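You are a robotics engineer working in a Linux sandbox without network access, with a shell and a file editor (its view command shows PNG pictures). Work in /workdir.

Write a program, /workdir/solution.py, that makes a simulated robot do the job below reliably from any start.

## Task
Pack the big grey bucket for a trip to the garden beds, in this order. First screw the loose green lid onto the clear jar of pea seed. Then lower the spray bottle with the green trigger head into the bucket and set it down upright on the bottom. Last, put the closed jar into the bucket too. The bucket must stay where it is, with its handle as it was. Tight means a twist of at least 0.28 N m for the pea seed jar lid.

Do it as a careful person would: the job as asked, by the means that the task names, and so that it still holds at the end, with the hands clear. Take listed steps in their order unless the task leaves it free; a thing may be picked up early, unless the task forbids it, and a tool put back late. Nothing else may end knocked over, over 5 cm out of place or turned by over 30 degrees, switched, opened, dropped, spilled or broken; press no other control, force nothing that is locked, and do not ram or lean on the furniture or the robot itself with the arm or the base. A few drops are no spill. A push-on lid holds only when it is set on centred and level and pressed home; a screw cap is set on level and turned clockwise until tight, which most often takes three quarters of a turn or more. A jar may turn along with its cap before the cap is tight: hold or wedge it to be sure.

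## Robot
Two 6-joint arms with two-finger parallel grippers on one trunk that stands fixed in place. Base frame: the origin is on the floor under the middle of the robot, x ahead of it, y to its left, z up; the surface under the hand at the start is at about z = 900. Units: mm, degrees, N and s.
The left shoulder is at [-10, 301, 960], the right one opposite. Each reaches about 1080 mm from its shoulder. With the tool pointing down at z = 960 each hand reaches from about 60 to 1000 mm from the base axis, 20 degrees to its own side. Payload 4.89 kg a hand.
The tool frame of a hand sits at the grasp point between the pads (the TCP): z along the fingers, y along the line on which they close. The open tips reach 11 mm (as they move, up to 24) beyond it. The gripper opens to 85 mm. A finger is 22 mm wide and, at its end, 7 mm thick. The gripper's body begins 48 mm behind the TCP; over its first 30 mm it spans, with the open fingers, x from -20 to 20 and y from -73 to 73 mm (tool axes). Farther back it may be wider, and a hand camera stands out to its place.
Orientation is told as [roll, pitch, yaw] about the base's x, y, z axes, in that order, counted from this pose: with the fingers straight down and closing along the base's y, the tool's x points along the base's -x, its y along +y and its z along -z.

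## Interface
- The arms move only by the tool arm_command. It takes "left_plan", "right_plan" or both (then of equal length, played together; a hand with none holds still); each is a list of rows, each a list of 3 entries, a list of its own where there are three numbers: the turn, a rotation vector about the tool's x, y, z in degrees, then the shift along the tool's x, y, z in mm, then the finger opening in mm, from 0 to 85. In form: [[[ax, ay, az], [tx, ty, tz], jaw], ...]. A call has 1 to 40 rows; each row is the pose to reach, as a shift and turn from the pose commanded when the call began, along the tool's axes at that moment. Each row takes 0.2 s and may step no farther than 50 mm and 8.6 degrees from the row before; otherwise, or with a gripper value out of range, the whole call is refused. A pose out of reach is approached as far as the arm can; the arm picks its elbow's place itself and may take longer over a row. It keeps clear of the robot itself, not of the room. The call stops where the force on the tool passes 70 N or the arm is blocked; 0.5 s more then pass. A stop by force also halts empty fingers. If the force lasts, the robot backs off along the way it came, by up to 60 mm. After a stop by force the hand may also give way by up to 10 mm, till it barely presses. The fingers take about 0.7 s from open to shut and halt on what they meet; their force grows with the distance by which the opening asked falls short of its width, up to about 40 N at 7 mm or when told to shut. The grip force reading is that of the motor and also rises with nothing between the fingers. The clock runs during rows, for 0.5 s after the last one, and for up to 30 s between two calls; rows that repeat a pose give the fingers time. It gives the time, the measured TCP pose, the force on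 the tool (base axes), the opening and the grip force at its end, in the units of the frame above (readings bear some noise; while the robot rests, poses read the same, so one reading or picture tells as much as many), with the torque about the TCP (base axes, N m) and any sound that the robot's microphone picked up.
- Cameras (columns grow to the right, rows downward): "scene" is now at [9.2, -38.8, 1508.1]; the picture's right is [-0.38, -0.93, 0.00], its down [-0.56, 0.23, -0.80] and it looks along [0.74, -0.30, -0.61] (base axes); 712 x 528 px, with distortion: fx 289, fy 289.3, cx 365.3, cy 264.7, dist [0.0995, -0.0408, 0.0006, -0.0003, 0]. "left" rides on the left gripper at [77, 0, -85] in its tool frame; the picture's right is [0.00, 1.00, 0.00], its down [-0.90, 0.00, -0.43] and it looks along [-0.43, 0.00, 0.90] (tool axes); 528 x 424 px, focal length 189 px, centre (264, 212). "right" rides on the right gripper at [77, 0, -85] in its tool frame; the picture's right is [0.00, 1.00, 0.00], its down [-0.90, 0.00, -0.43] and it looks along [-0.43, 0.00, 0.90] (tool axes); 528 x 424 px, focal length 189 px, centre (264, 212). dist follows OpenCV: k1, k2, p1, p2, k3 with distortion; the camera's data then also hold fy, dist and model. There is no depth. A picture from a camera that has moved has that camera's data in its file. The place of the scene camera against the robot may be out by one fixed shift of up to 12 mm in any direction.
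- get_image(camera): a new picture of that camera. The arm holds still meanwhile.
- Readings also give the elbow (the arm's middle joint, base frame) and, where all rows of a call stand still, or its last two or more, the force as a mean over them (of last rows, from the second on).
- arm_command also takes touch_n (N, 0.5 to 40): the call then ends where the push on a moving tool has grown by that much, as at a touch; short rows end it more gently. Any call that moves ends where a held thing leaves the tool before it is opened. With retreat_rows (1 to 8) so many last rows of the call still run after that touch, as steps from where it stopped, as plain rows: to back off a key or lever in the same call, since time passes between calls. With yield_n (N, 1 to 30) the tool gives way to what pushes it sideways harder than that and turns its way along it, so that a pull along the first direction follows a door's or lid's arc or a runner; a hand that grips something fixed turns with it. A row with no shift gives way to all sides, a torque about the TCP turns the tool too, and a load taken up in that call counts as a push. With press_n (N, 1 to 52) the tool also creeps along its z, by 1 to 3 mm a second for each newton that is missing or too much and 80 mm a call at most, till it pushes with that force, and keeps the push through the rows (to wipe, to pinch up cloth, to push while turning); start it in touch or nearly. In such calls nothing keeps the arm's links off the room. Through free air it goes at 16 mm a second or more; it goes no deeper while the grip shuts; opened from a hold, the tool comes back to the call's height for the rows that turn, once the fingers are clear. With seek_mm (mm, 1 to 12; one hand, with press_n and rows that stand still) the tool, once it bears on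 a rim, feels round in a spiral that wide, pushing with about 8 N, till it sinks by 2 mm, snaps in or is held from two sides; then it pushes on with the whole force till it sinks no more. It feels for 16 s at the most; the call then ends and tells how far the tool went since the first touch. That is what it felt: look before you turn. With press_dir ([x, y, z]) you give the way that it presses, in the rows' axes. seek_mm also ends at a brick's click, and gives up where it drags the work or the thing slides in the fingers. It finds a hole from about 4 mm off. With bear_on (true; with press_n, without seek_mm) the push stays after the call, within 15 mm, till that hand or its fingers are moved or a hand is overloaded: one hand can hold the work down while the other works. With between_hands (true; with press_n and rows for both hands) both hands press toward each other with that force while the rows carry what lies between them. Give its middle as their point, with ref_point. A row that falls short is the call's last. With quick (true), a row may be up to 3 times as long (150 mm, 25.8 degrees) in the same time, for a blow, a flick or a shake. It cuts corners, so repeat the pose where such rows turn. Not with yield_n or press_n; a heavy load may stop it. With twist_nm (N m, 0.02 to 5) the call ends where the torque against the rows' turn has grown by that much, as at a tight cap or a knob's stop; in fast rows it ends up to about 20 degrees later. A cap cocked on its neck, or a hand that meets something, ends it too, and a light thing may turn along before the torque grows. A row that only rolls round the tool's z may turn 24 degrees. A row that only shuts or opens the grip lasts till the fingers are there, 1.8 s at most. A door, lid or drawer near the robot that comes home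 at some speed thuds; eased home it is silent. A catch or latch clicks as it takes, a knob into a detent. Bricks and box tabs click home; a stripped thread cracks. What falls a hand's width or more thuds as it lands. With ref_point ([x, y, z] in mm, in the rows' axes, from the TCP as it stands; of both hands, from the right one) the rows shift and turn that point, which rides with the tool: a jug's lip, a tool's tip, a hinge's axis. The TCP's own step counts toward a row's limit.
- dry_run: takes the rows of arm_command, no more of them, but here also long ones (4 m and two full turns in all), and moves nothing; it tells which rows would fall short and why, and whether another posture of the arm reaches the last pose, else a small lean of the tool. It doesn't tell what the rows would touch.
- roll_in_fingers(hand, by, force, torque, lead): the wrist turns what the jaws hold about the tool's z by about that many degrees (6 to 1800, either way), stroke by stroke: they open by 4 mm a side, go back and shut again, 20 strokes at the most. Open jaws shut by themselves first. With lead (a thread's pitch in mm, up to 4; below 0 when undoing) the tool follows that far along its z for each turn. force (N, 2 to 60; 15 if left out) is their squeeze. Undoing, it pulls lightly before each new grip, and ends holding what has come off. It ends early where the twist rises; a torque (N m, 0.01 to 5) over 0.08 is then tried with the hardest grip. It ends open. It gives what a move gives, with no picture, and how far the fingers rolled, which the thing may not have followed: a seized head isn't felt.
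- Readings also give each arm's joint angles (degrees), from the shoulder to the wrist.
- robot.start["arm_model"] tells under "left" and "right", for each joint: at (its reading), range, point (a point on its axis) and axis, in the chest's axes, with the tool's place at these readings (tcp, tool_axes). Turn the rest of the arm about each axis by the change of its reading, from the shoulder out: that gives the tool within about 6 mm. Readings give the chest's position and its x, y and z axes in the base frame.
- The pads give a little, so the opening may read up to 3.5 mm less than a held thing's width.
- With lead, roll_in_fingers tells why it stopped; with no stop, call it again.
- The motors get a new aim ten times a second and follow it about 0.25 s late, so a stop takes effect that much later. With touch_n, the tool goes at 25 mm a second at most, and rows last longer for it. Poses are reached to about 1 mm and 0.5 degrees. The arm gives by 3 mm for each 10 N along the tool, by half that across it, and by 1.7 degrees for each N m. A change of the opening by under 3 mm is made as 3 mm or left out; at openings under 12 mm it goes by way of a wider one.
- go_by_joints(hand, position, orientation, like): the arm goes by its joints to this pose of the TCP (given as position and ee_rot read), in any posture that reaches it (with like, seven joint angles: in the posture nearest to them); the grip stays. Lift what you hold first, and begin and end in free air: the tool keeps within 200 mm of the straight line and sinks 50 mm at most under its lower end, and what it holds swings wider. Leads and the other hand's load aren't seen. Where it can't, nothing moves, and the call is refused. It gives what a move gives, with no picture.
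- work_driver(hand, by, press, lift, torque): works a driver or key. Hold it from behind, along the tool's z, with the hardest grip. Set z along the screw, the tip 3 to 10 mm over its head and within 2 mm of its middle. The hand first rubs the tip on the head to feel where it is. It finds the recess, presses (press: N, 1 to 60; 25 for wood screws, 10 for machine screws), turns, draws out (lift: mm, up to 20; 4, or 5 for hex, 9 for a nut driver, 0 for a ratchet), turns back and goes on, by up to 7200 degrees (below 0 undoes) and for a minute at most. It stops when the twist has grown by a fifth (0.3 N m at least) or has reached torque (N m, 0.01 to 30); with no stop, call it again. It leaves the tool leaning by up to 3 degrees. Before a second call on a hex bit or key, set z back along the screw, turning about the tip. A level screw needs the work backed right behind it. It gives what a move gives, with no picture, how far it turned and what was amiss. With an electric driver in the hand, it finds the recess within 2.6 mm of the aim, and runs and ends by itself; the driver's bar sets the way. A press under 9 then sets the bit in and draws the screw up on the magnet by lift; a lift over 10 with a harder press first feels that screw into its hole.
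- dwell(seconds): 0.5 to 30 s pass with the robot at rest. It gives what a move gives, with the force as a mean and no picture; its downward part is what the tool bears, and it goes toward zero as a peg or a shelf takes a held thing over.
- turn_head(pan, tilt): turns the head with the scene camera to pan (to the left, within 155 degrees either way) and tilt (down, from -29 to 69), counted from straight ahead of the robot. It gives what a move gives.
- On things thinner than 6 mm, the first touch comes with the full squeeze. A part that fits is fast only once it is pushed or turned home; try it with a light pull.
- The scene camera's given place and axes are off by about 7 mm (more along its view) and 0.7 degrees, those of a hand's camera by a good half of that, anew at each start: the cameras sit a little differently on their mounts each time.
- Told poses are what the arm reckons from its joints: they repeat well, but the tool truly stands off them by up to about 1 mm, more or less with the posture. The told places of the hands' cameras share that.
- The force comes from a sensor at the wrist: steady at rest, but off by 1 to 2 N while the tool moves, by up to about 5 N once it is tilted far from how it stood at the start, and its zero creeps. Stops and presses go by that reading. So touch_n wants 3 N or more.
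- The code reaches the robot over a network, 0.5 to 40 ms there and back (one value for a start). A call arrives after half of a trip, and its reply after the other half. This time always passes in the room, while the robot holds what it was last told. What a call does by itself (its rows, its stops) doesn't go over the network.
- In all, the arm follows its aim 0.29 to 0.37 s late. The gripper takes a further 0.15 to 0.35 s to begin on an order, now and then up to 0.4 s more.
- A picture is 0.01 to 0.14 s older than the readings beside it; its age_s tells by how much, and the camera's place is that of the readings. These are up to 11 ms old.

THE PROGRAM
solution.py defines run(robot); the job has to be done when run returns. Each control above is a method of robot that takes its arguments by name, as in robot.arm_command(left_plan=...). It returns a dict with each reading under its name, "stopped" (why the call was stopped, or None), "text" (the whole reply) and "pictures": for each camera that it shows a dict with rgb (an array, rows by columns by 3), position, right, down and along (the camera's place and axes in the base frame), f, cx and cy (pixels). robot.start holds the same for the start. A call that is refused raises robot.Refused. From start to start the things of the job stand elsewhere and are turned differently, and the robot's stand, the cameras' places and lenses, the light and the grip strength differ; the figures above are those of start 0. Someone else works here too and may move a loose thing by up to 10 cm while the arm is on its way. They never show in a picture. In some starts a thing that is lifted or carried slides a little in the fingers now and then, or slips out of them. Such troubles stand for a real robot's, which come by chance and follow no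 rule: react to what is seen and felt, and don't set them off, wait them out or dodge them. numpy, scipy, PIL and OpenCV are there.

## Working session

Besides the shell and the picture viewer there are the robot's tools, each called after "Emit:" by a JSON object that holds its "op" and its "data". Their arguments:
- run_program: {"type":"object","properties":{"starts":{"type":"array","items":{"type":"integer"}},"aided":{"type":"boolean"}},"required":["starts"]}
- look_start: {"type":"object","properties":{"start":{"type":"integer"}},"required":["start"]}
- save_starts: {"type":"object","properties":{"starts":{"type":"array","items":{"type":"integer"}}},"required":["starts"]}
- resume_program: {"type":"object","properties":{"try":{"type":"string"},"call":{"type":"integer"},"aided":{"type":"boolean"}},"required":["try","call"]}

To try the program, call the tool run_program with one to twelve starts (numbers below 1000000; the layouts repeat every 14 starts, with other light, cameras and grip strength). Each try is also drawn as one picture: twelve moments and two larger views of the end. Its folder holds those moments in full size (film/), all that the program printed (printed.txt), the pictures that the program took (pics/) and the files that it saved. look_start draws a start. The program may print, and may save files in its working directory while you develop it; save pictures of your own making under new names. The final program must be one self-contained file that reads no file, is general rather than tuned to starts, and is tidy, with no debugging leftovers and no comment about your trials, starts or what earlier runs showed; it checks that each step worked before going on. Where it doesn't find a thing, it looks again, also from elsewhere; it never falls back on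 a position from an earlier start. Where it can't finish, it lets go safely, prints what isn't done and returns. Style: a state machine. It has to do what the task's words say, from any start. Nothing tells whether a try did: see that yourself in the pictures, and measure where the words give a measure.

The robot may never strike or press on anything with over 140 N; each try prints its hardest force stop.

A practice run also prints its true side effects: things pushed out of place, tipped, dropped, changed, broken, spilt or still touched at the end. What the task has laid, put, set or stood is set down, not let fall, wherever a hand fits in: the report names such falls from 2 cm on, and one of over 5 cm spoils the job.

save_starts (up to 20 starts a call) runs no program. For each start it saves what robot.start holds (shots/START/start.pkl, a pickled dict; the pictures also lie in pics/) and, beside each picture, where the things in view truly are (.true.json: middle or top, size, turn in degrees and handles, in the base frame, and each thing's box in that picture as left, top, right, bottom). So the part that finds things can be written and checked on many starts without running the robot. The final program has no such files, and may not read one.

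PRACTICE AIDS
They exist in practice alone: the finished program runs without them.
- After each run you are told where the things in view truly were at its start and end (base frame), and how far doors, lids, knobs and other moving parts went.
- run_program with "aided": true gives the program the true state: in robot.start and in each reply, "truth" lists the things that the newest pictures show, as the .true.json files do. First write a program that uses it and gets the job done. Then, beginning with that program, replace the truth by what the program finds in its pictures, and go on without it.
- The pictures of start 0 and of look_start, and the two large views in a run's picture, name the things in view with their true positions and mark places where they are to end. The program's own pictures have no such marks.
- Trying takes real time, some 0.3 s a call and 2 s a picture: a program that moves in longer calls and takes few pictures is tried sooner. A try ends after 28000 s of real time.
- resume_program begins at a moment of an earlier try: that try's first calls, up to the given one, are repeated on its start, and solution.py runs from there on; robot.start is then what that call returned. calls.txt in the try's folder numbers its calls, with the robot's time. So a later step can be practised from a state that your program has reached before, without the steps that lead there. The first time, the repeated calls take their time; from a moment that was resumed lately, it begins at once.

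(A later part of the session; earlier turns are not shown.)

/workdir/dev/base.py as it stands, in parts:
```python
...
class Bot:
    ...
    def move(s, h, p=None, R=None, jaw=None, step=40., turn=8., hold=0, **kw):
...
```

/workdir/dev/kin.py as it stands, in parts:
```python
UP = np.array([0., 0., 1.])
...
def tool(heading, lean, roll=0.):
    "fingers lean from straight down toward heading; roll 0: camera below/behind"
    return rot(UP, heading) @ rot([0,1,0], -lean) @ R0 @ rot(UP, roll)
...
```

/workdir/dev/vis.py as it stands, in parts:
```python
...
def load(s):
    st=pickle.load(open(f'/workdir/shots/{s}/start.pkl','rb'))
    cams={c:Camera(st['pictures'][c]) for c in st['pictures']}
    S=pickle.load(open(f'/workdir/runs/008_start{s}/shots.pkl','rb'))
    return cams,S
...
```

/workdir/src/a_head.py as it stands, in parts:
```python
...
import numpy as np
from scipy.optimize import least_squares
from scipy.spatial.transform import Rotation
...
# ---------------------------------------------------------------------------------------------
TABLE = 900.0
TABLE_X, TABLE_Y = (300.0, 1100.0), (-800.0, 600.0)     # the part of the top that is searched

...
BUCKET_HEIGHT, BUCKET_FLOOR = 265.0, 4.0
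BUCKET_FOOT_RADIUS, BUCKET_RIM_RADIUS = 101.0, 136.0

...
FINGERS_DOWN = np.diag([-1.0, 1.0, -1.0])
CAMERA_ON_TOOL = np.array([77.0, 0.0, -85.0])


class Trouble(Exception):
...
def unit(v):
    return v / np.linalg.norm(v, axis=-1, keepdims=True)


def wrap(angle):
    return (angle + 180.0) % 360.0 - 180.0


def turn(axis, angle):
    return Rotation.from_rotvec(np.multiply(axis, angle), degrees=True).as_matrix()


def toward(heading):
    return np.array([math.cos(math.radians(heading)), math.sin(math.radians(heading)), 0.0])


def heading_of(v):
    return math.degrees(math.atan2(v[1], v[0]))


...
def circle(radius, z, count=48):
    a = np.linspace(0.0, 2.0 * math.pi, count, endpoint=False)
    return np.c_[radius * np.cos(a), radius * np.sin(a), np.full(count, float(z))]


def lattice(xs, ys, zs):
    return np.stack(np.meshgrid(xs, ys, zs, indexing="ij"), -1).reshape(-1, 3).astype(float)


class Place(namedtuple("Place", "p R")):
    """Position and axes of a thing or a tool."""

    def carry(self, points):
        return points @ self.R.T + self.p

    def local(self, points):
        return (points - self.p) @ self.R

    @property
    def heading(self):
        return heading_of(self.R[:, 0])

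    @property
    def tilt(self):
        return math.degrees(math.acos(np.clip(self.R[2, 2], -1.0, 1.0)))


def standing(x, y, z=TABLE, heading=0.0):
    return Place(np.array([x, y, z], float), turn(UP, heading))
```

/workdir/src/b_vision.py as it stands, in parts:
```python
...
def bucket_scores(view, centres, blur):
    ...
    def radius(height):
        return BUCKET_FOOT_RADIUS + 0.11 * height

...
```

```bash
cd /workdir && cat dev/base.py dev/kin.py dev/vis.py dev/mont.py; cat dev/e3.py
```

```text
import math, pickle, json
import numpy as np, cv2
from scipy.spatial.transform import Rotation as Rot
R0 = np.diag([-1.0, 1.0, -1.0])
def rpy_to_R(rpy): return Rot.from_euler('xyz', rpy, degrees=True).as_matrix() @ R0
def R_to_rpy(R): return Rot.from_matrix(R @ R0).as_euler('xyz', degrees=True)
def down(yaw): return rpy_to_R([0, 0, yaw])
class Bot:
    def __init__(s, robot):
        s.r = robot; s.last = robot.start; s.jaw = {h: min(85., robot.start[h+'_finger_gap']) for h in ('left','right')}
        s.shots = []; s.truth = {}; s.take(robot.start)
    def take(s, rep):
        s.last = {**s.last, **rep}
        for t in rep.get('truth', None) or []:
            if isinstance(t, dict): s.truth[t['name']] = t
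        return rep
    def pose(s, h): return np.array(s.last[h+'_position'], float), rpy_to_R(s.last[h+'_ee_rot'])
    def move(s, h, p=None, R=None, jaw=None, step=40., turn=8., hold=0, **kw):
        while True:
            p0, Ra = s.pose(h)
            pt = p0 if p is None else np.array(p, float); Rt = Ra if R is None else R
            if jaw is not None: s.jaw[h] = jaw
            d = Ra.T @ (pt - p0); w = Rot.from_matrix(Ra.T @ Rt).as_rotvec(degrees=True)
            n = max(1, math.ceil(np.linalg.norm(d)/step), math.ceil(np.linalg.norm(w)/turn))
            m = min(n, 40-hold)
            rows = [[list(map(float, w*i/n)), list(map(float, d*i/n)), float(s.jaw[h])] for i in range(1, m+1)]
            rows += [rows[-1]]*hold
            rep = s.take(s.r.arm_command(**{h+'_plan': rows}, **kw))
            if m == n or rep['stopped']: return rep
    def shot(s, cam, tag=''):
        rep = s.take(s.r.get_image(camera=cam))
        pic = dict(rep['pictures'][cam]); pic['cam'] = cam; pic['tag'] = tag
        pic['poses'] = {h: s.pose(h) for h in ('left','right')}; pic['truth'] = dict(s.truth)
        pic['gaps'] = {h: s.last[h+'_finger_gap'] for h in ('left','right')}
        s.shots.append(pic); return pic
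    def save(s): pickle.dump(s.shots, open('shots.pkl','wb'))
def brief(tag, rep, h):
    known = ('time_s','left_position','left_ee','left_wrist','left_finger','left_joint a','left_elbow','right_position','right_ee','right_wrist','right_finger','right_joint a','right_elbow','chest','head pan','left joints allow','right joints allow')
    extra = [l for l in rep['text'].split('\n') if not l.startswith(known)]
    print(tag, '| t', rep.get('time_s'), *[rep.get(h+'_'+k) for k in ('position','ee_rot','wrist_force','wrist_torque','finger_gap','finger_force')], '| stop:', rep['stopped'], extra)
UP = np.array([0., 0., 1.])
def unit(v): return v/np.linalg.norm(v)
def rot(axis, deg): return Rot.from_rotvec(np.asarray(axis, float)*math.radians(deg)).as_matrix()
def wrap(a): return (a+180.) % 360. - 180.
def tool(heading, lean, roll=0.):
    "fingers lean from straight down toward heading; roll 0: camera below/behind"
    return rot(UP, heading) @ rot([0,1,0], -lean) @ R0 @ rot(UP, roll)
class Kin:
    def __init__(k, start, hand):
        m = start['arm_model'][hand]
        P = np.array(m['point']) + start['chest position']; A = np.array(m['axis'])
        k.s = A[0][2]; k.base = P[0]; k.range = np.array(m['range'])
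        side = unit(A[1]); flat = lambda v: np.linalg.norm(v - side*(v@side))
        k.a2, k.a3 = flat(P[3]-P[1]), flat(P[4]-P[3])
        k.d4 = abs((P[5]-P[0])@side); k.d5 = flat(P[6]-P[5]-A[6]*((P[6]-P[5])@A[6]))
        k.d6 = abs((np.array(m['tcp'])+start['chest position']-P[5])@A[6])
    def ik(k, p, R, flip=False):
        z = R[:,2]; w = p - k.d6*z; d = w - k.base; rho = math.hypot(d[0], d[1])
        if rho < k.d4+20: return None
        psi = math.atan2(d[1], d[0]) - math.asin(k.s*k.d4/rho)
        er = np.array([math.cos(psi), math.sin(psi), 0]); et = np.array([-er[1], er[0], 0])
        u = np.cross(z, et)
        if np.linalg.norm(u) < 1e-6: return None
        u = unit(u)*(-1 if flip else 1)
        w1 = w - k.d5*u; r, h = (w1-k.base)@er, w1[2]-k.base[2]
        c = (r*r+h*h-k.a2**2-k.a3**2)/(2*k.a2*k.a3)
        if abs(c) > 1: return None
        q4 = math.acos(c); q2 = math.atan2(r, h) - math.atan2(k.a3*math.sin(q4), k.a2+k.a3*c)
        g = math.atan2(u@er, u[2]); v = np.cross(et, u)
        q6 = math.degrees(math.atan2(z@v, z@(k.s*et)*SIGN6))
        q7 = k.s*math.degrees(math.atan2(R[:,1]@u, -R[:,0]@u))
        q5 = (90+math.degrees(q2+q4-g)+66) % 360 - 66
        q = np.array([k.s*math.degrees(psi), math.degrees(q2), 0, math.degrees(q4), q5, q6, q7])
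        elbow = k.base + k.a2*(math.sin(q2)*er+math.cos(q2)*UP)
        return dict(q=q, elbow=elbow, w1=w1, w2=w, et=et*k.s, u=u)
SIGN6 = 1
import sys,pickle,json,time; sys.path.insert(0,'/workdir/dev')
from mont import mont
for _f in ('a_head','b_vision'): exec(open(f'/workdir/src/{_f}.py').read())
np.set_printoptions(suppress=True,linewidth=200,precision=1)
STARTS=[53,33,48,44,1,14,18,8]
def load(s):
    st=pickle.load(open(f'/workdir/shots/{s}/start.pkl','rb'))
    cams={c:Camera(st['pictures'][c]) for c in st['pictures']}
    S=pickle.load(open(f'/workdir/runs/008_start{s}/shots.pkl','rb'))
    return cams,S
def true_bottle(T):
    t=T['plant mister']; h=t['yaw']+180; return np.array(t['centre'][:2])-10*toward(h)[:2],h
def crop(s,shape,size=260,half=None):
    v=s.view; o=v.outline(shape,s.place); c=o.pixels.mean(0); half=half or max(20,np.ptp(o.pixels,axis=0).max()*0.75); k=size/(2*half)
    M=np.array([[k,0,size/2-k*c[0]],[0,k,size/2-k*c[1]]])
    im=cv2.warpAffine((np.clip(v.rgb[...,::-1]*200,0,255)).astype(np.uint8),M,(size,size),flags=cv2.INTER_CUBIC)
    for q in o.pixels: cv2.circle(im,tuple(np.round(M@[*q,1]).astype(int)),0,(255,0,255),-1)
    for q in s.edges.pixels: cv2.circle(im,tuple(np.round(M@[*q,1]).astype(int)),0,(0,255,255),-1)
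    return im
import sys,cv2,numpy as np,pickle
def mont(ims,cols=3,out='/tmp/a.png',scale=1):
    h=max(i.shape[0] for i in ims); w=max(i.shape[1] for i in ims)
    ims=[cv2.copyMakeBorder(i,0,h-i.shape[0],0,w-i.shape[1],cv2.BORDER_CONSTANT) for i in ims]
    while len(ims)%cols: ims.append(np.zeros_like(ims[0]))
    m=np.vstack([np.hstack(ims[i:i+cols]) for i in range(0,len(ims),cols)])
    if scale!=1: m=cv2.resize(m,None,fx=scale,fy=scale,interpolation=cv2.INTER_CUBIC if scale>1 else cv2.INTER_AREA)
    cv2.imwrite(out,m)
if __name__=='__main__':
    S=pickle.load(open(sys.argv[1]+'/shots.pkl','rb'))
    idx=[int(a) for a in sys.argv[2].split(',')]
    mont([S[i]['rgb'][...,::-1] for i in idx],int(sys.argv[3]) if len(sys.argv)>3 else 3,scale=float(sys.argv[4]) if len(sys.argv)>4 else 1)
def run(robot):
    b = Bot(robot); T = b.truth; K = {h: Kin(robot.start, h) for h in ('left','right')}
    b.move('left', [400, 350, 1300], down(0))
    b.move('right', [350, -420, 1356], down(0))
    Rh = tool(20, 85, 180); high = np.array([520, -60, 1180.])
    q = K['right'].ik(high, Rh, True)['q']
    b.take(robot.go_by_joints(hand='right', position=list(map(float, high)), orientation=list(map(float, R_to_rpy(Rh))), like=list(map(float, q))))
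    for lean in (90, 85, 80, 75, 70):
        Rh = tool(20, lean, 180)
        b.move('right', [580, 80, 1000], Rh)
        brief(f'lean {lean}', b.move('right', [580, 80, 890], Rh, touch_n=6, step=10), 'right')
        b.move('right', [580, 80, 1000], Rh)
    Rh = tool(30, 90, 180)
    b.move('right', [560, 0, 1100], Rh)
    side = Rh[:,1]*np.sign(Rh[1,1])
    b.move('left', np.array([560, 0, 1380.])-Rh[:,2]*140, down(30)); b.shot('left')
    b.move('right', jaw=58, hold=2); b.shot('left')
    b.move('right', None, tool(30, 90, 90), jaw=85); b.shot('left')
    b.move('right', jaw=58, hold=2); b.shot('left')
    b.move('right', jaw=24, hold=2); b.shot('left')
    b.save()
```

```bash
cd /workdir && cat dev/e2.py dev/e4.py; python3 - <<'E'
import json,glob
for s in range(14):
    f=glob.glob(f'/workdir/shots/{s}/pics/*scene*.true.json')[0]
    T=json.load(open(f))
    if s==0: print(json.dumps(T)[:3000])
    T=T if isinstance(T,list) else T.get('things',T)
    print(s,[(t['name'][:12],[round(v) for v in t.get('centre',t.get('top',[0]))],t.get('yaw')) for t in T])
E
```

```text
def run(robot):
    b = Bot(robot); T = b.truth; K = {h: Kin(robot.start, h) for h in ('left','right')}
    jar = np.array(T['pea seed jar']['centre'])
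    b.move('left', [400, 350, 1300], down(0))
    b.move('left', [560, 200, 1100], down(0)); b.shot('left')
    lid = np.array(T['pea seed jar lid']['centre'])
    b.move('left', [lid[0], lid[1], 960], down(0), jaw=76); b.shot('left')
    brief('down', b.move('left', [lid[0], lid[1], 923], down(0), touch_n=8), 'left')
    brief('close', b.move('left', jaw=0), 'left')
    brief('lift', b.move('left', [lid[0], lid[1], 1050], down(0)), 'left'); b.shot('left')
    b.move('right', [350, -420, 1356], down(0))
    hd = 20; Rh = tool(hd, 89, 180); ph = np.array([jar[0], jar[1], 959.]); pre = ph - Rh[:,2]*110
    high = pre + [0, 0, 200]
    q = K['right'].ik(high, Rh, True)['q']
    rep = b.take(robot.go_by_joints(hand='right', position=list(map(float, high)), orientation=list(map(float, R_to_rpy(Rh))), like=list(map(float, q))))
    brief('pre', b.move('right', pre, Rh), 'right'); b.shot('right')
    brief('in', b.move('right', ph, Rh, touch_n=6), 'right')
    brief('close', b.move('right', jaw=0), 'right'); b.shot('right')
    print(T['pea seed jar'])
    jar = np.array(T['pea seed jar']['centre'])
    b.move('left', [jar[0], jar[1], 1050], down(0))
    yaw = 165 - b.last['left_joint angles'][0]
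    brief('over', b.move('left', [jar[0], jar[1], 1040], down(yaw)), 'left')
    brief('over', b.move('left', [jar[0], jar[1], 1035], down(yaw)), 'left'); b.shot('left'); b.shot('right')
    print(T['pea seed jar lid'])
    brief('touch', b.move('left', [jar[0], jar[1], 1005], down(yaw), touch_n=4, step=3), 'left'); b.shot('right'); print(T['pea seed jar lid'])
    for i in range(11):
        rows = [[[0,0,7.5*k],[0,0,0],0] for k in range(1,5)]
        rep = b.take(robot.arm_command(left_plan=rows, press_n=6, twist_nm=0.4)); brief(f'turn {i}', rep, 'left')
        print('    ', rep['right_wrist_force'], rep['right_wrist_torque'], T['pea seed jar lid'], T['pea seed jar']['yaw'])
        if rep['stopped']: break
    b.shot('right'); b.shot('scene'); b.shot('left'); print(T)
    b.save()
def run(robot):
    b = Bot(robot); T = b.truth; K = {h: Kin(robot.start, h) for h in ('left','right')}
    def view(h, target, heading, lean, back, up, tag):
        R = tool(heading, lean); d = np.array([math.cos(math.radians(heading)), math.sin(math.radians(heading)), 0])
        p = np.array(target, float) - back*d + up*UP - R@[77, 0, -85]
        if K[h].ik(p, R) is None: print('unreachable', tag, p); return
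        b.move(h, p, R, hold=1); b.shot(h, tag)
    def radial(h, p): return math.degrees(math.atan2(p[1]-K[h].base[1], p[0]-K[h].base[0]))
    jar = np.array(T['pea seed jar']['centre']); bot = np.array(T['plant mister']['centre']); bu = np.array(T['bucket']['centre'])
    b.move('left', [350, 420, 1330], down(0)); b.move('right', [350, -480, 1330], down(0))
    b.take(robot.turn_head(pan=-10, tilt=38)); b.shot('scene', 'scene')
    rim = [bu[0], bu[1], 1165]; ring = [jar[0], jar[1], 990]
    view('left', rim, radial('left', bu), 35, 220, 200, 'bucket')
    b.move('left', [jar[0], jar[1], 1250], down(0))
    view('left', ring, 0, 0, 30, 290, 'jar')
    view('left', ring, -110, 0, 30, 190, 'jar')
    view('left', ring, 0, 0, 77, 150, 'jar')
    view('left', ring, 90, 0, 50, 170, 'jar')
    b.move('left', [560, 220, 1100], down(0)); b.shot('left', 'lid')
    lid = T['pea seed jar lid']['centre']
    view('left', [lid[0], lid[1], 915], 0, 0, 77, 150, 'lid')
    b.move('left', [350, 420, 1330], down(0))
    view('right', rim, radial('right', bu), 35, 220, 200, 'bucket')
    b.move('right', [jar[0], jar[1], 1280], down(0))
    view('right', ring, 0, 0, 30, 290, 'jar')
    view('right', ring, 110, 0, 30, 190, 'jar')
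    view('right', ring, -90, 0, 50, 170, 'jar')
    b.move('right', [jar[0], jar[1], 1250], down(0))
    head = [bot[0], bot[1], 1125]; r = radial('right', bot)
    view('right', head, r, 25, 150, 180, 'head')
    view('right', head, r, 10, 80, 150, 'head')
    view('right', head, r+50, 20, 120, 130, 'head')
    view('right', head, r-50, 20, 120, 130, 'head')
    view('right', head, r, 55, 220, 40, 'head')
    b.save()
{"time_s": 0.0, "things": [{"name": "pea seed jar", "centre": [421.0, -9.0, 951.0], "size": [68.0, 68.0, 103.0], "yaw": -154.0, "tilt": 0, "foot_top_z": [900.0, 1003.0], "box": [265, 342, 303, 395]}, {"name": "plant mister", "centre": [838.0, -470.0, 1012.0], "size": [94.0, 74.0, 225.0], "yaw": -44.0, "tilt": 0, "foot_top_z": [900.0, 1125.0], "box": [383, 185, 404, 249]}, {"name": "bucket", "centre": [801.0, -117.0, 1032.0], "size": [280.0, 276.0, 265.0], "yaw": -8.0, "tilt": 0, "foot_top_z": [900.0, 1165.0], "box": [232, 179, 339, 293]}]}
0 [('pea seed jar', [421, -9, 951], -154.0), ('plant mister', [838, -470, 1012], -44.0), ('bucket', [801, -117, 1032], -8.0)]
1 [('pea seed jar', [413, -43, 951], -114.0), ('plant mister', [567, -329, 1012], 77.0), ('bucket', [834, 75, 1032], -1.0), ('plant mister', [560, -360, 1078], None)]
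2 [('pea seed jar', [637, 13, 951], -99.0), ('plant mister', [617, -273, 1012], 100.0), ('bucket', [850, -191, 1032], -90.0), ('plant mister', [622, -304, 1078], None)]
3 [('pea seed jar', [530, -154, 951], -130.0), ('plant mister', [683, -319, 1012], -76.0), ('bucket', [768, -79, 1032], 14.0), ('plant mister', [676, -289, 1078], None)]
4 [('pea seed jar', [400, -33, 951], -38.0), ('plant mister', [760, -568, 1012], -74.0), ('bucket', [779, -114, 1032], 166.0)]
5 [('pea seed jar', [557, 127, 951], -76.0), ('plant mister', [517, -338, 1012], -111.0), ('bucket', [774, 2, 1032], 0.0), ('plant mister', [528, -308, 1078], None)]
6 [('pea seed jar', [488, 49, 951], 6.0), ('plant mister', [502, -278, 1012], 50.0), ('bucket', [763, 18, 1032], 38.0), ('plant mister', [482, -302, 1078], None)]
7 [('pea seed jar', [540, -66, 951], 50.0), ('plant mister', [737, -463, 1012], -23.0), ('bucket', [782, -72, 1032], -94.0), ('bucket handl', [650, -63, 1138], None)]
8 [('pea seed jar', [388, -61, 951], 116.0), ('plant mister', [659, -403, 1012], -132.0), ('bucket', [841, -50, 1032], -90.0), ('bucket handl', [708, -50, 1138], None)]
9 [('pea seed jar', [522, -118, 951], 119.0), ('plant mister', [866, -534, 1012], 122.0), ('bucket', [774, -88, 1032], 91.0)]
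10 [('pea seed jar', [452, -11, 951], 100.0), ('plant mister', [514, -344, 1012], -146.0), ('bucket', [739, 56, 1032], -83.0), ('bucket handl', [607, 41, 1138], None), ('plant mister', [540, -327, 1078], None)]
11 [('pea seed jar', [434, -73, 951], 4.0), ('plant mister', [771, -430, 1012], -101.0), ('bucket', [679, -87, 1032], 63.0)]
12 [('pea seed jar', [551, -90, 951], -134.0), ('plant mister', [621, -497, 1012], -1.0), ('bucket', [808, -42, 1032], 22.0)]
13 [('pea seed jar', [484, 15, 951], 112.0), ('plant mister', [604, -396, 1012], -129.0), ('bucket', [778, 45, 1032], 173.0), ('plant mister', [624, -372, 1078], None)]
```

View /workdir/start0/pics/000_scene.png

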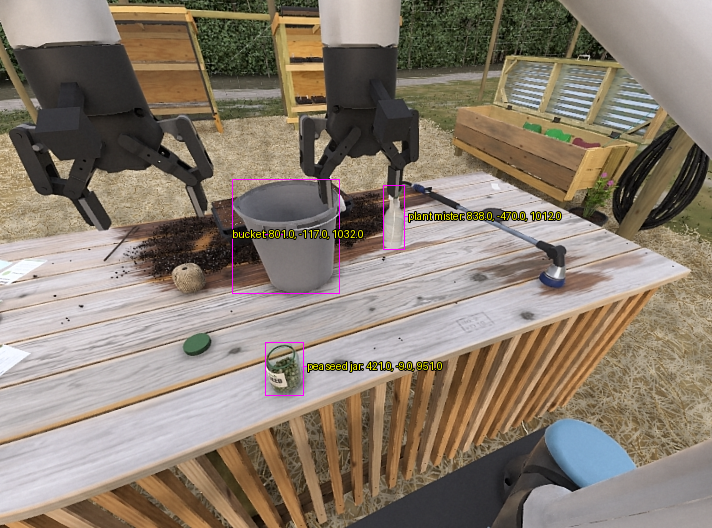

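```bash
cd /workdir && cat > src/c_room.py <<'E'


# ---------------------------------------------------------------------------------------------
# Room to move. An aim is six numbers: a position, a tilt about x and y, and a heading. It places
# the thing in the hand or, if there is none, the upright counterpart of the tool. Arrays of aims
# with any leading axes are judged at once.
# ---------------------------------------------------------------------------------------------
def place_of(aims):
    flat = np.reshape(aims, (-1, 6))
    tilts = Rotation.from_rotvec(flat[:, 3:] * (1, 1, 0), degrees=True)
    turns = tilts * Rotation.from_rotvec(flat[:, 3:] * (0, 0, 1), degrees=True)
    return Place(aims[..., :3], turns.as_matrix().reshape(aims.shape[:-1] + (3, 3)))


def aim_of(place):
    tilt = unit(np.cross(UP, place.R[:, 2]) + (1e-12, 0.0, 0.0)) * place.tilt
    return np.r_[place.p, tilt[:2], heading_of(turn(tilt, 1.0).T @ place.R[:, 0])]


def aim(p, heading, lean=0.0, bearing=None):
    """An aim whose lower end swings out by lean toward a bearing, by default toward its heading."""
    bearing = np.radians(heading if bearing is None else bearing)
    angles = np.stack(np.broadcast_arrays(lean * np.sin(bearing), -lean * np.cos(bearing), heading), -1)
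    return np.concatenate(np.broadcast_arrays(np.asarray(p, float), angles), -1)


def between(waypoints, counts):
    """Aims along straight legs between waypoints, so many to each leg."""
    legs = [waypoints[..., :1, :]]
    for i, count in enumerate(counts):
        shares = np.linspace(0.0, 1.0, count + 1)[1:, None]
        legs.append(waypoints[..., i:i + 1, :] * (1.0 - shares) + waypoints[..., i + 1:i + 2, :] * shares)
    return np.concatenate(legs, -2)


def balls(points, radius):
    return np.c_[points, np.full(len(points), float(radius))]


def hand_balls(opening):
    """The gripper and its camera as balls in the tool frame."""
    tip, pad = np.interp(opening, [22, 58, 75, 85], [23, 20, 15, 11]), opening / 2
    joints = np.array([[0, pad + 3, tip - 7], [0, pad + 5, tip - 32], [0, pad + 24, tip - 45], [0, 61, -80]])
    finger = between(joints, (2, 2, 4))
    fingers = [finger * (1, side, 1) + (x, 0, 0) for side in (-1, 1) for x in (-9, 9)]
    return np.r_[balls(np.concatenate(fingers), 7), balls(lattice([0], [-25, 0, 25], [-70, -90]), 22),
                 balls(lattice([0], [0], np.arange(-115, -241, -25)), 40),
                 balls(lattice([-45], [-10, 10], [-89, -101, -113]), 10), balls(lattice([50], [0], [-105]), 14),
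                 balls(lattice([70, 89], [-7, 7], [-89, -100, -110]), 8)]


# A solid is a list of upright slabs with round ends: from x, to x, radius, from z, to z.
Body = namedtuple("Body", "slabs balls")
BODIES = {
    "lid": Body([(0, 0, LID_RADIUS, 0, LID_HEIGHT)], balls(circle(LID_RADIUS - 7, 7, 12), 8)),
    "jar": Body([(0, 0, JAR_RADIUS, 0, 80), (0, 0, LID_RADIUS, 0, JAR_CLOSED_HEIGHT)],
                np.r_[balls(circle(JAR_RADIUS - 5, 5, 12), 5), balls(lattice([0], [0], [34, 55, 76]), JAR_RADIUS)]),
    "bottle": Body([(0, 0, BOTTLE_RADIUS, 0, 125), (0, 0, 27, 0, 145), (0, 0, 17, 0, 195), (36, 42, 8, 150, 205),
                    (-27, 47, 13, 190, BOTTLE_HEIGHT)],
                   np.r_[balls(circle(BOTTLE_RADIUS - 5, 5, 12), 5), balls(lattice([0], [0], [37, 60, 83, 106]), 37),
                         balls(lattice([-24, 10, 45], [0], [HEAD_MIDDLE]), 14), balls(lattice([40], [0], [160, 185]), 10)]),
}


def off_slab(points, slab):
    x0, x1, radius, z0, z1 = slab
    x, y, z = np.moveaxis(points, -1, 0)
    beside = np.sqrt((x - np.clip(x, x0, x1)) ** 2 + y * y) - radius
    beyond = np.maximum(z0 - z, z - z1)
    return np.where((beside > 0) & (beyond > 0), np.sqrt(beside * beside + beyond * beyond), np.maximum(beside, beyond))


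def off_bucket(points):
    """Distance to the bucket's wall and to the ring that holds its rim, spout and hanging handle."""
    r, z = np.sqrt(points[..., 0] ** 2 + points[..., 1] ** 2), points[..., 2]
    wall = np.abs(r - BUCKET_FOOT_RADIUS + 2.0 - BUCKET_FLARE * z) - 2.0
    beside, beyond = np.maximum(np.abs(r - 142.0) - 14.0, 0.0), np.maximum(np.abs(z - BUCKET_HEIGHT + 20.0) - 20.0, 0.0)
    return np.minimum(np.where(z < BUCKET_HEIGHT, wall, np.inf), np.sqrt(beside * beside + beyond * beyond))


def off_things(things, place, spheres):
    """The least distance from balls that ride on a place to the things, given by name and place."""
    points = place.carry(spheres[:, :3])
    least = np.full(points.shape[:-2], np.inf)
    for name, thing in things.items():
        local = thing.local(points)
        for distance in [off_bucket(local)] if name == "bucket" else [off_slab(local, s) for s in BODIES[name].slabs]:
            least = np.minimum(least, (distance - spheres[:, 3]).min(-1))
    return least
E
python3 - <<'E'
import pickle,numpy as np
st=pickle.load(open('/workdir/shots/0/start.pkl','rb'))
np.set_printoptions(suppress=True,precision=3,linewidth=200)
for h in ('left','right'):
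    m=st['arm_model'][h]
    for k in m: print(h,k,np.array(m[k]).tolist())
print([k for k in st])
E
sed -n 1,60p runs/005_start3/printed.txt | cut -c1-330
```

```text
left at [30.47, 2.99, 0.0, 54.02, 57.01, 90.0, 30.43]
left range [[-170.0, 170.0], [-95.0, 112.0], [0.0, 0.0], [2.0, 164.0], [-66.0, 273.0], [-170.0, 170.0], [-175.0, 175.0]]
left point [[60.0, 420.0, 0.0], [-10.0, 301.1, 0.0], [-10.0, 301.1, 0.0], [75.6, 402.7, 424.4], [359.0, 236.0, 637.9], [294.6, 126.5, 637.9], [380.7, 75.8, 537.9]]
left axis [[0.0, 0.0, -1.0], [0.5071, 0.8619, 0.0], [0.0, 0.0, 0.0], [0.5071, 0.8619, 0.0], [-0.5071, -0.8619, 0.0], [0.8619, -0.5071, 0.0], [0.0, -0.0001, 1.0]]
left slides [False, False, False, False, False, False, False]
left tcp [380.7, 75.8, 395.8]
left tool_axes [[-1.0, 0.0007, 0.0], [0.0007, 1.0, 0.0001], [0.0, 0.0001, -1.0]]
right at [20.83, -8.67, 0.0, 64.93, 56.31, 90.0, 20.86]
right range [[-170.0, 170.0], [-95.0, 112.0], [0.0, 0.0], [2.0, 164.0], [-66.0, 273.0], [-170.0, 170.0], [-175.0, 175.0]]
right point [[60.0, -420.0, 0.0], [10.9, -291.0, 0.0], [10.9, -291.0, 0.0], [-2.4, -436.3, 420.1], [302.2, -320.3, 637.9], [257.1, -201.6, 637.9], [350.6, -166.0, 538.0]]
right axis [[0.0, 0.0, 1.0], [-0.3557, 0.9346, 0.0], [0.0, 0.0, 0.0], [-0.3557, 0.9346, 0.0], [0.3557, -0.9346, 0.0], [-0.9346, -0.3557, -0.001], [0.001, 0.0004, -1.0]]
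right slides [False, False, False, False, False, False, False]
right tcp [350.8, -166.0, 396.0]
right tool_axes [[-1.0, 0.0004, -0.001], [0.0004, 1.0, 0.0004], [0.001, 0.0004, -1.0]]
['stopped', 'text', 'time_s', 'left_position', 'left_ee_rot', 'left_wrist_force', 'left_wrist_torque', 'left_finger_gap', 'left_finger_force', 'left_joint angles', 'left_elbow', 'right_position', 'right_ee_rot', 'right_wrist_force', 'right_wrist_torque', 'right_finger_gap', 'right_finger_force', 'right_joint angles', 'right_elbow', 'chest position', 'chest axes', 'head pan, tilt', 'pictures', 'arm_model']
down | t 8.0 [599.9, 180.0, 923.6] [0.1, -0.1, 0.0] [0.2, -0.1, 0.6] [0.02, 0.04, 0.02] 76.3 0.0 | stop: None []
close | t 10.0 [599.9, 180.0, 923.7] [0.1, -0.1, -0.1] [0.0, 0.0, 3.3] [0.04, 0.08, 0.03] 57.6 37.5 | stop: None ['left_mean force: [0.06, -0.02, 2.54]', 'right_mean force: [-0.54, -0.16, -0.09]']
lift | t 11.5 [599.8, 180.2, 1049.3] [0.1, 0.0, 0.0] [-0.2, -0.2, 0.1] [0.04, -0.04, -0.01] 56.9 34.5 | stop: None []
pre | t 20.1 [426.0, -191.4, 961.2] [-14.7, 89.2, -175.0] [-2.9, -1.5, 0.3] [-0.04, 0.05, -0.02] 85.2 0.0 | stop: None []
in | t 26.1 [530.1, -153.6, 958.8] [-13.7, 89.1, -173.5] [-3.4, -2.2, 0.0] [-0.05, 0.01, 0.04] 85.2 0.2 | stop: None []
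close | t 28.2 [529.9, -153.6, 958.8] [-4.8, 88.9, -164.7] [-3.2, -2.6, 0.1] [-0.02, 0.03, 0.07] 67.6 38.0 | stop: None ['left_mean force: [0.23, 0.1, 0.18]', 'right_mean force: [-3.08, -2.3, 0.14]']
{'name': 'pea seed jar', 'centre': [530.0, -153.0, 952.0], 'size': [68.0, 68.0, 103.0], 'yaw': -129.0, 'tilt': 0, 'foot_top_z': [900.0, 1003.0]}
over | t 34.5 [529.7, -152.7, 1040.1] [0.3, -0.2, 124.6] [-0.2, 0.0, 0.9] [0.0, -0.04, 0.01] 56.4 32.7 | stop: None []
over | t 35.3 [529.8, -152.7, 1035.6] [0.0, 0.2, 125.1] [-0.1, -0.4, 0.7] [0.07, 0.0, 0.01] 56.4 33.2 | stop: None []
{'name': 'pea seed jar lid', 'centre': [530.0, -153.0, 1031.0], 'size': [58.0, 57.0, 15.0], 'yaw': 47.0, 'tilt': 0, 'foot_top_z': [1023.0, 1039.0]}
touch | t 38.5 [530.2, -153.5, 1006.9] [-0.1, -0.2, 124.7] [-2.1, -0.1, -1.3] [-0.06, -0.4, 0.03] 56.4 33.2 | stop: stopped in row 11 (left hand): the force on the tool changed by as much as was asked; the commanded pose now lies on the row's line, as far along as the tool got ["stopped in row 11 (left hand): the force on the to
{'name': 'pea seed jar lid', 'centre': [530.0, -153.0, 1002.0], 'size': [58.0, 57.0, 15.0], 'yaw': 47.0, 'tilt': 0, 'foot_top_z': [994.0, 1010.0]}
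turn 0 | t 40.0 [530.1, -153.2, 1006.4] [-0.1, -0.1, 94.9] [-0.7, -0.6, 4.7] [0.08, 0.0, 0.06] 56.4 32.9 | stop: None []
     [-3.1, -0.9, -0.2] [-0.02, 0.01, 0.06] {'name': 'pea seed jar lid', 'centre': [530.0, -153.0, 1002.0], 'size': [58.0, 57.0, 15.0], 'yaw': 17.0, 'tilt': 0, 'foot_top_z': [994.0, 1009.0]} -129.0
turn 1 | t 41.5 [530.1, -153.2, 1006.0] [-0.1, -0.1, 64.7] [-0.6, -0.5, 6.8] [0.07, 0.01, 0.07] 56.4 33.2 | stop: None []
     [-3.0, -1.2, -0.2] [-0.02, -0.01, 0.06] {'name': 'pea seed jar lid', 'centre': [530.0, -153.0, 1001.0], 'size': [58.0, 57.0, 15.0], 'yaw': -13.0, 'tilt': 0, 'foot_top_z': [994.0, 1009.0]} -129.0
turn 2 | t 42.9 [530.1, -153.0, 1005.5] [-0.1, -0.2, 34.9] [-0.2, -0.5, 5.1] [0.04, 0.03, 0.07] 56.4 33.1 | stop: None []
     [-3.2, -1.1, 0.0] [-0.03, 0.02, 0.04] {'name': 'pea seed jar lid', 'centre': [530.0, -153.0, 1001.0], 'size': [58.0, 57.0, 15.0], 'yaw': -43.0, 'tilt': 0, 'foot_top_z': [993.0, 1009.0]} -129.0
turn 3 | t 44.4 [530.1, -153.0, 1005.2] [-0.1, -0.2, 4.7] [-0.2, -0.5, 4.4] [0.04, 0.04, 0.07] 56.4 33.0 | stop: None []
     [-3.0, -1.3, -0.1] [-0.03, 0.0, 0.05] {'name': 'pea seed jar lid', 'centre': [530.0, -153.0, 1001.0], 'size': [58.0, 57.0, 15.0], 'yaw': -73.0, 'tilt': 0, 'foot_top_z': [993.0, 1008.0]} -129.0
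turn 4 | t 45.8 [530.2, -153.1, 1004.9] [0.0, -0.2, -25.0] [-0.7, -0.1, 4.8] [-0.05, 0.0, 0.06] 56.4 33.6 | stop: None []
     [-2.7, -1.6, 0.0] [-0.02, 0.02, 0.04] {'name': 'pea seed jar lid', 'centre': [530.0, -153.0, 1000.0], 'size': [58.0, 57.0, 15.0], 'yaw': -103.0, 'tilt': 0, 'foot_top_z': [993.0, 1008.0]} -129.0
turn 5 | t 47.2 [530.2, -153.2, 1004.6] [0.2, -0.1, -55.2] [-0.1, -0.6, 4.6] [-0.21, 0.11, 0.06] 56.4 33.3 | stop: None []
     [-2.4, -1.5, 0.4] [0.02, 0.0, -0.03] {'name': 'pea seed jar lid', 'centre': [530.0, -153.0, 1000.0], 'size': [58.0, 57.0, 15.0], 'yaw': -133.0, 'tilt': 0, 'foot_top_z': [992.0, 1008.0]} -129.0
turn 6 | t 48.7 [530.3, -153.4, 1004.3] [0.1, 0.0, -84.9] [-0.3, -0.5, 5.8] [-0.02, 0.0, 0.03] 56.4 33.4 | stop: None []
     [-2.4, -1.4, 0.6] [-0.15, 0.15, 0.01] {'name': 'pea seed jar lid', 'centre': [530.0, -153.0, 1000.0], 'size': [58.0, 57.0, 15.0], 'yaw': -163.0, 'tilt': 0, 'foot_top_z': [992.0, 1007.0]} -129.0
turn 7 | t 50.1 [530.4, -153.4, 1004.0] [0.1, 0.1, -115.0] [-0.3, -1.0, 3.9] [-0.08, 0.03, 0.07] 56.4 32.8 | stop: None []
     [-3.0, -2.3, 0.5] [-0.11, 0.08, 0.07] {'name': 'pea seed jar lid', 'centre': [530.0, -153.0, 999.0], 'size': [58.0, 57.0, 15.0], 'yaw': 167.0, 'tilt': 0, 'foot_top_z': [992.0, 1007.0]} -129.0
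turn 8 | t 51.7 [530.3, -152.8, 1003.7] [0.0, -0.1, -140.9] [-0.5, 0.7, 0.1] [0.01, -0.09, -0.52] 56.4 33.2 | stop: stopped in row 4 (left hand): the torque grew by the amount asked; the commanded pose is now the measured one ['stopped in row 4 (left hand): the torque grew by the amount asked; the commanded pose is now the measu
     [-2.6, -2.5, 0.5] [-0.05, 0.12, 0.57] {'name': 'pea seed jar lid', 'centre': [530.0, -153.0, 999.0], 'size': [58.0, 57.0, 15.0], 'yaw': 141.0, 'tilt': 0, 'foot_top_z': [992.0, 1007.0]} -129.0
{'pea seed jar': {'name': 'pea seed jar', 'centre': [530.0, -153.0, 952.0], 'size': [68.0, 68.0, 103.0], 'yaw': -129.0, 'tilt': 0, 'foot_top_z': [900.0, 1003.0]}, 'plant mister': {'name': 'plant mister', 'centre': [683.0, -319.0, 1012.0], 'size': [94.0, 74.0, 225.0], 'yaw': -76.0, 'tilt': 0, 'foot_top_z': [900.0, 1125.0]}, 'buck
```

```bash
cd /workdir && python3 - <<'E'
import re
s=open('src/a_head.py').read()
s=s.replace('from scipy.optimize import least_squares','from scipy.optimize import differential_evolution, least_squares')
s=s.replace('BUCKET_FOOT_RADIUS, BUCKET_RIM_RADIUS = 101.0, 136.0','BUCKET_FOOT_RADIUS, BUCKET_RIM_RADIUS, BUCKET_FLARE = 101.0, 136.0, 0.11')
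s=s.replace('''    """Position and axes of a thing or a tool."""

    def carry(self, points):
        return points @ self.R.T + self.p

    def local(self, points):
        return (points - self.p) @ self.R
''','''    """Position and axes of a thing or a tool, or an array of them."""

    def carry(self, points):
        return points @ np.swapaxes(self.R, -1, -2) + (self.p if self.p.ndim == 1 else self.p[..., None, :])

    def local(self, points):
        return (points - self.p) @ self.R

    def then(self, inner):
        """The place of something that has the place inner in this one's frame."""
        return Place(self.p + (self.R @ inner.p[..., None])[..., 0], self.R @ inner.R)

    def inverse(self):
        return Place(-self.p @ self.R, self.R.T)
''')
open('src/a_head.py','w').write(s)
s=open('src/b_vision.py').read()
s=s.replace('BUCKET_FOOT_RADIUS + 0.11 * height','BUCKET_FOOT_RADIUS + BUCKET_FLARE * height')
open('src/b_vision.py','w').write(s)
E
cat >> src/c_room.py <<'E'


class Arm:
    """One arm's joints and links, worked out from the place of its tool."""

    def __init__(self, start, side):
        model = start["arm_model"][side]
        points, axes = np.add(model["point"], start["chest position"]), np.array(model["axis"])
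        across = unit(axes[1])
        self.base, self.sense, self.ranges = points[0], axes[0][2], np.array(model["range"])
        self.upper, self.lower = (np.linalg.norm(np.cross(points[j] - points[i], across)) for i, j in ((1, 3), (3, 4)))
        self.sideways = abs((points[5] - points[0]) @ across)
        self.wrist = np.linalg.norm(np.cross(points[6] - points[5], axes[6]))
        self.hand = abs((np.add(model["tcp"], start["chest position"]) - points[5]) @ axes[6])

    def bearing(self, point):
        return heading_of(point - self.base)

    def solve(self, tool, flipped):
        """The joint angles, the reach to spare, and the middles of balls that fill forearm and wrist."""
        def dot(a, b):
            return np.sum(a * b, -1)

        fingers = tool.R[..., 2]
        wrist = tool.p - self.hand * fingers
        x, y, _ = np.moveaxis(wrist - self.base, -1, 0)
        swing = np.arctan2(y, x) - np.arcsin(np.clip(self.sense * self.sideways / np.hypot(x, y), -1.0, 1.0))
        out = np.stack([np.cos(swing), np.sin(swing), 0.0 * swing], -1)
        across = np.cross(UP, out)
        link = unit(np.cross(fingers, across) + 1e-9) * (-1.0 if flipped else 1.0)
        bend = wrist - self.wrist * link
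        far, high = dot(bend - self.base, out), bend[..., 2] - self.base[2]
        span = np.hypot(far, high)
        elbow = np.arccos(np.clip((span ** 2 - self.upper ** 2 - self.lower ** 2) / (2 * self.upper * self.lower), -1, 1))
        shoulder = np.arctan2(far, high) - np.arctan2(self.lower * np.sin(elbow), self.upper + self.lower * np.cos(elbow))
        joints = np.degrees(np.stack([
            self.sense * swing, shoulder, 0.0 * swing, elbow,
            math.pi / 2 + shoulder + elbow - np.arctan2(dot(link, out), link[..., 2]),
            np.arctan2(dot(fingers, np.cross(across, link)), self.sense * dot(fingers, across)),
            self.sense * np.arctan2(dot(tool.R[..., 1], link), -dot(tool.R[..., 0], link))], -1))
        joints[..., 4] = wrap(joints[..., 4] - self.ranges[4].mean()) + self.ranges[4].mean()
        corners = [self.base + self.upper * (np.sin(shoulder)[..., None] * out + np.cos(shoulder)[..., None] * UP),
                   bend - self.sense * self.sideways * across, bend, wrist]
        spare = np.minimum(self.upper + self.lower - span, np.hypot(x, y) - self.sideways - 30.0)
        return joints, spare, between(np.stack(corners, -2), (7, 3, 2))

    def room(self, tool, things, opening, flipped=False):
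        """For each place along paths of the tool: how far, in mm or its like, the arm is from any trouble."""
        joints, spare, links = self.solve(tool, flipped)
        joints = np.unwrap(joints, period=360.0, axis=-2)
        leeway = np.minimum(joints - self.ranges[:, 0], self.ranges[:, 1] - joints)[..., [0, 1, 3, 4, 6]].min(-1)
        leeway = np.minimum(leeway, 70.0 - np.abs(np.abs(joints[..., 5]) - 90.0))
        hand = hand_balls(opening)
        points = np.concatenate([tool.carry(hand[:, :3]), links], -2)
        radii = np.r_[hand[:, 3], np.full(links.shape[-2], LINK_RADIUS)]
        over_table = np.where(points[..., 0] > TABLE_EDGE - radii, points[..., 2] - radii - TABLE, np.inf).min(-1)
        off_trunk = (np.hypot(points[..., 0], points[..., 1]) - radii).min(-1) - TRUNK_RADIUS
        return np.min([2.0 * spare, 3.0 * leeway, 3.0 * over_table, off_trunk, off_things(things, points, radii)], 0)
E
python3 - <<'E'
s=open('/workdir/src/c_room.py').read()
s=s.replace('''def off_things(things, place, spheres):
    """The least distance from balls that ride on a place to the things, given by name and place."""
    points = place.carry(spheres[:, :3])
''','''def off_things(things, points, radii):
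    """The least distance from a set of balls to the things, given by name and place."""
''').replace("(distance - spheres[:, 3])","(distance - radii)")
open('/workdir/src/c_room.py','w').write(s)
s=open('/workdir/src/a_head.py').read()
s=s.replace("TABLE = 900.0\n","TABLE, TABLE_EDGE = 900.0, 330.0\n").replace("CAMERA_ON_TOOL = np.array([77.0, 0.0, -85.0])\n","CAMERA_ON_TOOL = np.array([77.0, 0.0, -85.0])\nLINK_RADIUS, TRUNK_RADIUS = 48.0, 140.0\n")
open('/workdir/src/a_head.py','w').write(s)
E
cat > dev/lib.py <<'E'
import sys,pickle,json,time,glob; sys.path.insert(0,'/workdir/dev')
from mont import mont
for _f in sorted(glob.glob('/workdir/src/*.py')): exec(compile(open(_f).read(),_f,'exec'))
np.set_printoptions(suppress=True,linewidth=200,precision=1)
def start_of(s): return pickle.load(open(f'/workdir/shots/{s}/start.pkl','rb'))
def layout(s):
    T={}
    for f in glob.glob(f'/workdir/shots/{s}/pics/*.true.json'):
        for t in json.load(open(f))['things']:
            if t.get('yaw') is not None: T[t['name']]=t
    b=T['plant mister']; h=b['yaw']+180; c=np.array(b['centre'][:2])-10*toward(h)[:2]
    return dict(jar=standing(*T['pea seed jar']['centre'][:2]),bucket=standing(*T['bucket']['centre'][:2]),bottle=standing(*c,TABLE,wrap(h)))
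E
cat > /tmp/t.py <<'E'
exec(open('/workdir/dev/lib.py').read())
st=start_of(0)
for h in ('left','right'):
    a=Arm(st,h); R=Rotation.from_euler('xyz',st[h+'_ee_rot'],degrees=True).as_matrix()@FINGERS_DOWN
    print(a.solve(Place(np.array(st[h+'_position']),R),False)[:2], st[h+'_joint angles'], vars(a))
# clearance for the jar placement as a function of the head's direction
bucket=standing(0,0)
hb=hand_balls(70)
for rel in (0,30,60,90,120,150,180):
  out=[]
  for rb in (44,48,52):
    things=dict(bucket=bucket,bottle=standing(rb,0,904,rel))
    def f(x):
        r,b,yaw,l,lb=x
        p=np.stack([r*np.cos(np.radians(b)),r*np.sin(np.radians(b)),0*r+904],-1)
        A=aim(p,yaw)[:,None]+np.linspace(0,1,8)[:,None]*np.array([0,0,140,0,0,0])
        P=place_of(A); tool=P.then(Place(np.array([0,0,104.]),FINGERS_DOWN))
        c=np.minimum(off_things(things,tool.carry(hb[:,:3]),hb[:,3]),off_things(things,P.carry(BODIES['jar'].balls[:,:3]),BODIES['jar'].balls[:,3]))
        return -c.min(-1)
    r=differential_evolution(f,[(0,60),(90,270),(-180,180),(0,1),(0,1)],vectorized=True,updating='deferred',seed=0,polish=False,maxiter=30,popsize=20)
    out.append((round(-r.fun,1),r.x[:3].round().tolist()))
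  print(rel,out)
E
python3 /tmp/t.py
```

```text
(array([30.5,  3. , -0. , 54. , 57. , 90. , 30.5]), np.float64(88.9588164058805)) [30.5, 3.0, 0.0, 54.0, 57.0, 90.0, 30.4] {'base': array([ 60.2, 420. , 960. ]), 'sense': np.float64(-1.0), 'ranges': array([[-170.,  170.],
       [ -95.,  112.],
       [   0.,    0.],
       [   2.,  164.],
       [ -66.,  273.],
       [-170.,  170.],
       [-175.,  175.]]), 'upper': np.float64(424.98321802728594), 'lower': np.float64(392.028951588778), 'sideways': np.float64(134.00051466245523), 'wrist': np.float64(99.92354164125736), 'hand': np.float64(242.09493000000015)}
(array([20.9, -8.7,  0. , 65. , 56.4, 90. , 20.9]), np.float64(127.66819314335385)) [20.8, -8.7, 0.0, 64.9, 56.3, 90.0, 20.9] {'base': array([  60.2, -420. ,  960. ]), 'sense': np.float64(1.0), 'ranges': array([[-170.,  170.],
       [ -95.,  112.],
       [   0.,    0.],
       [   2.,  164.],
       [ -66.,  273.],
       [-170.,  170.],
       [-175.,  175.]]), 'upper': np.float64(424.964161095941), 'lower': np.float64(392.0127491038194), 'sideways': np.float64(134.0081934514359), 'wrist': np.float64(99.94045791395794), 'hand': np.float64(242.0079400000001)}
0 [(np.float64(9.4), [47.0, 152.0, 124.0]), (np.float64(11.3), [46.0, 147.0, 121.0]), (np.float64(13.2), [44.0, 144.0, 120.0])]
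30 [(np.float64(12.5), [48.0, 199.0, -142.0]), (np.float64(14.4), [45.0, 196.0, -143.0]), (np.float64(16.2), [44.0, 202.0, -140.0])]
60 [(np.float64(15.2), [47.0, 216.0, -128.0]), (np.float64(17.2), [45.0, 217.0, -128.0]), (np.float64(19.0), [43.0, 216.0, -130.0])]
90 [(np.float64(11.6), [43.0, 161.0, 129.0]), (np.float64(13.4), [42.0, 158.0, 129.0]), (np.float64(15.8), [47.0, 229.0, -116.0])]
120 [(np.float64(10.6), [52.0, 157.0, 140.0]), (np.float64(12.3), [50.0, 158.0, 141.0]), (np.float64(13.8), [47.0, 161.0, 143.0])]
150 [(np.float64(7.4), [48.0, 191.0, 161.0]), (np.float64(8.8), [46.0, 191.0, 160.0]), (np.float64(10.3), [45.0, 188.0, 158.0])]
180 [(np.float64(0.4), [56.0, 161.0, -169.0]), (np.float64(1.9), [54.0, 168.0, 136.0]), (np.float64(3.8), [52.0, 209.0, -121.0])]
```

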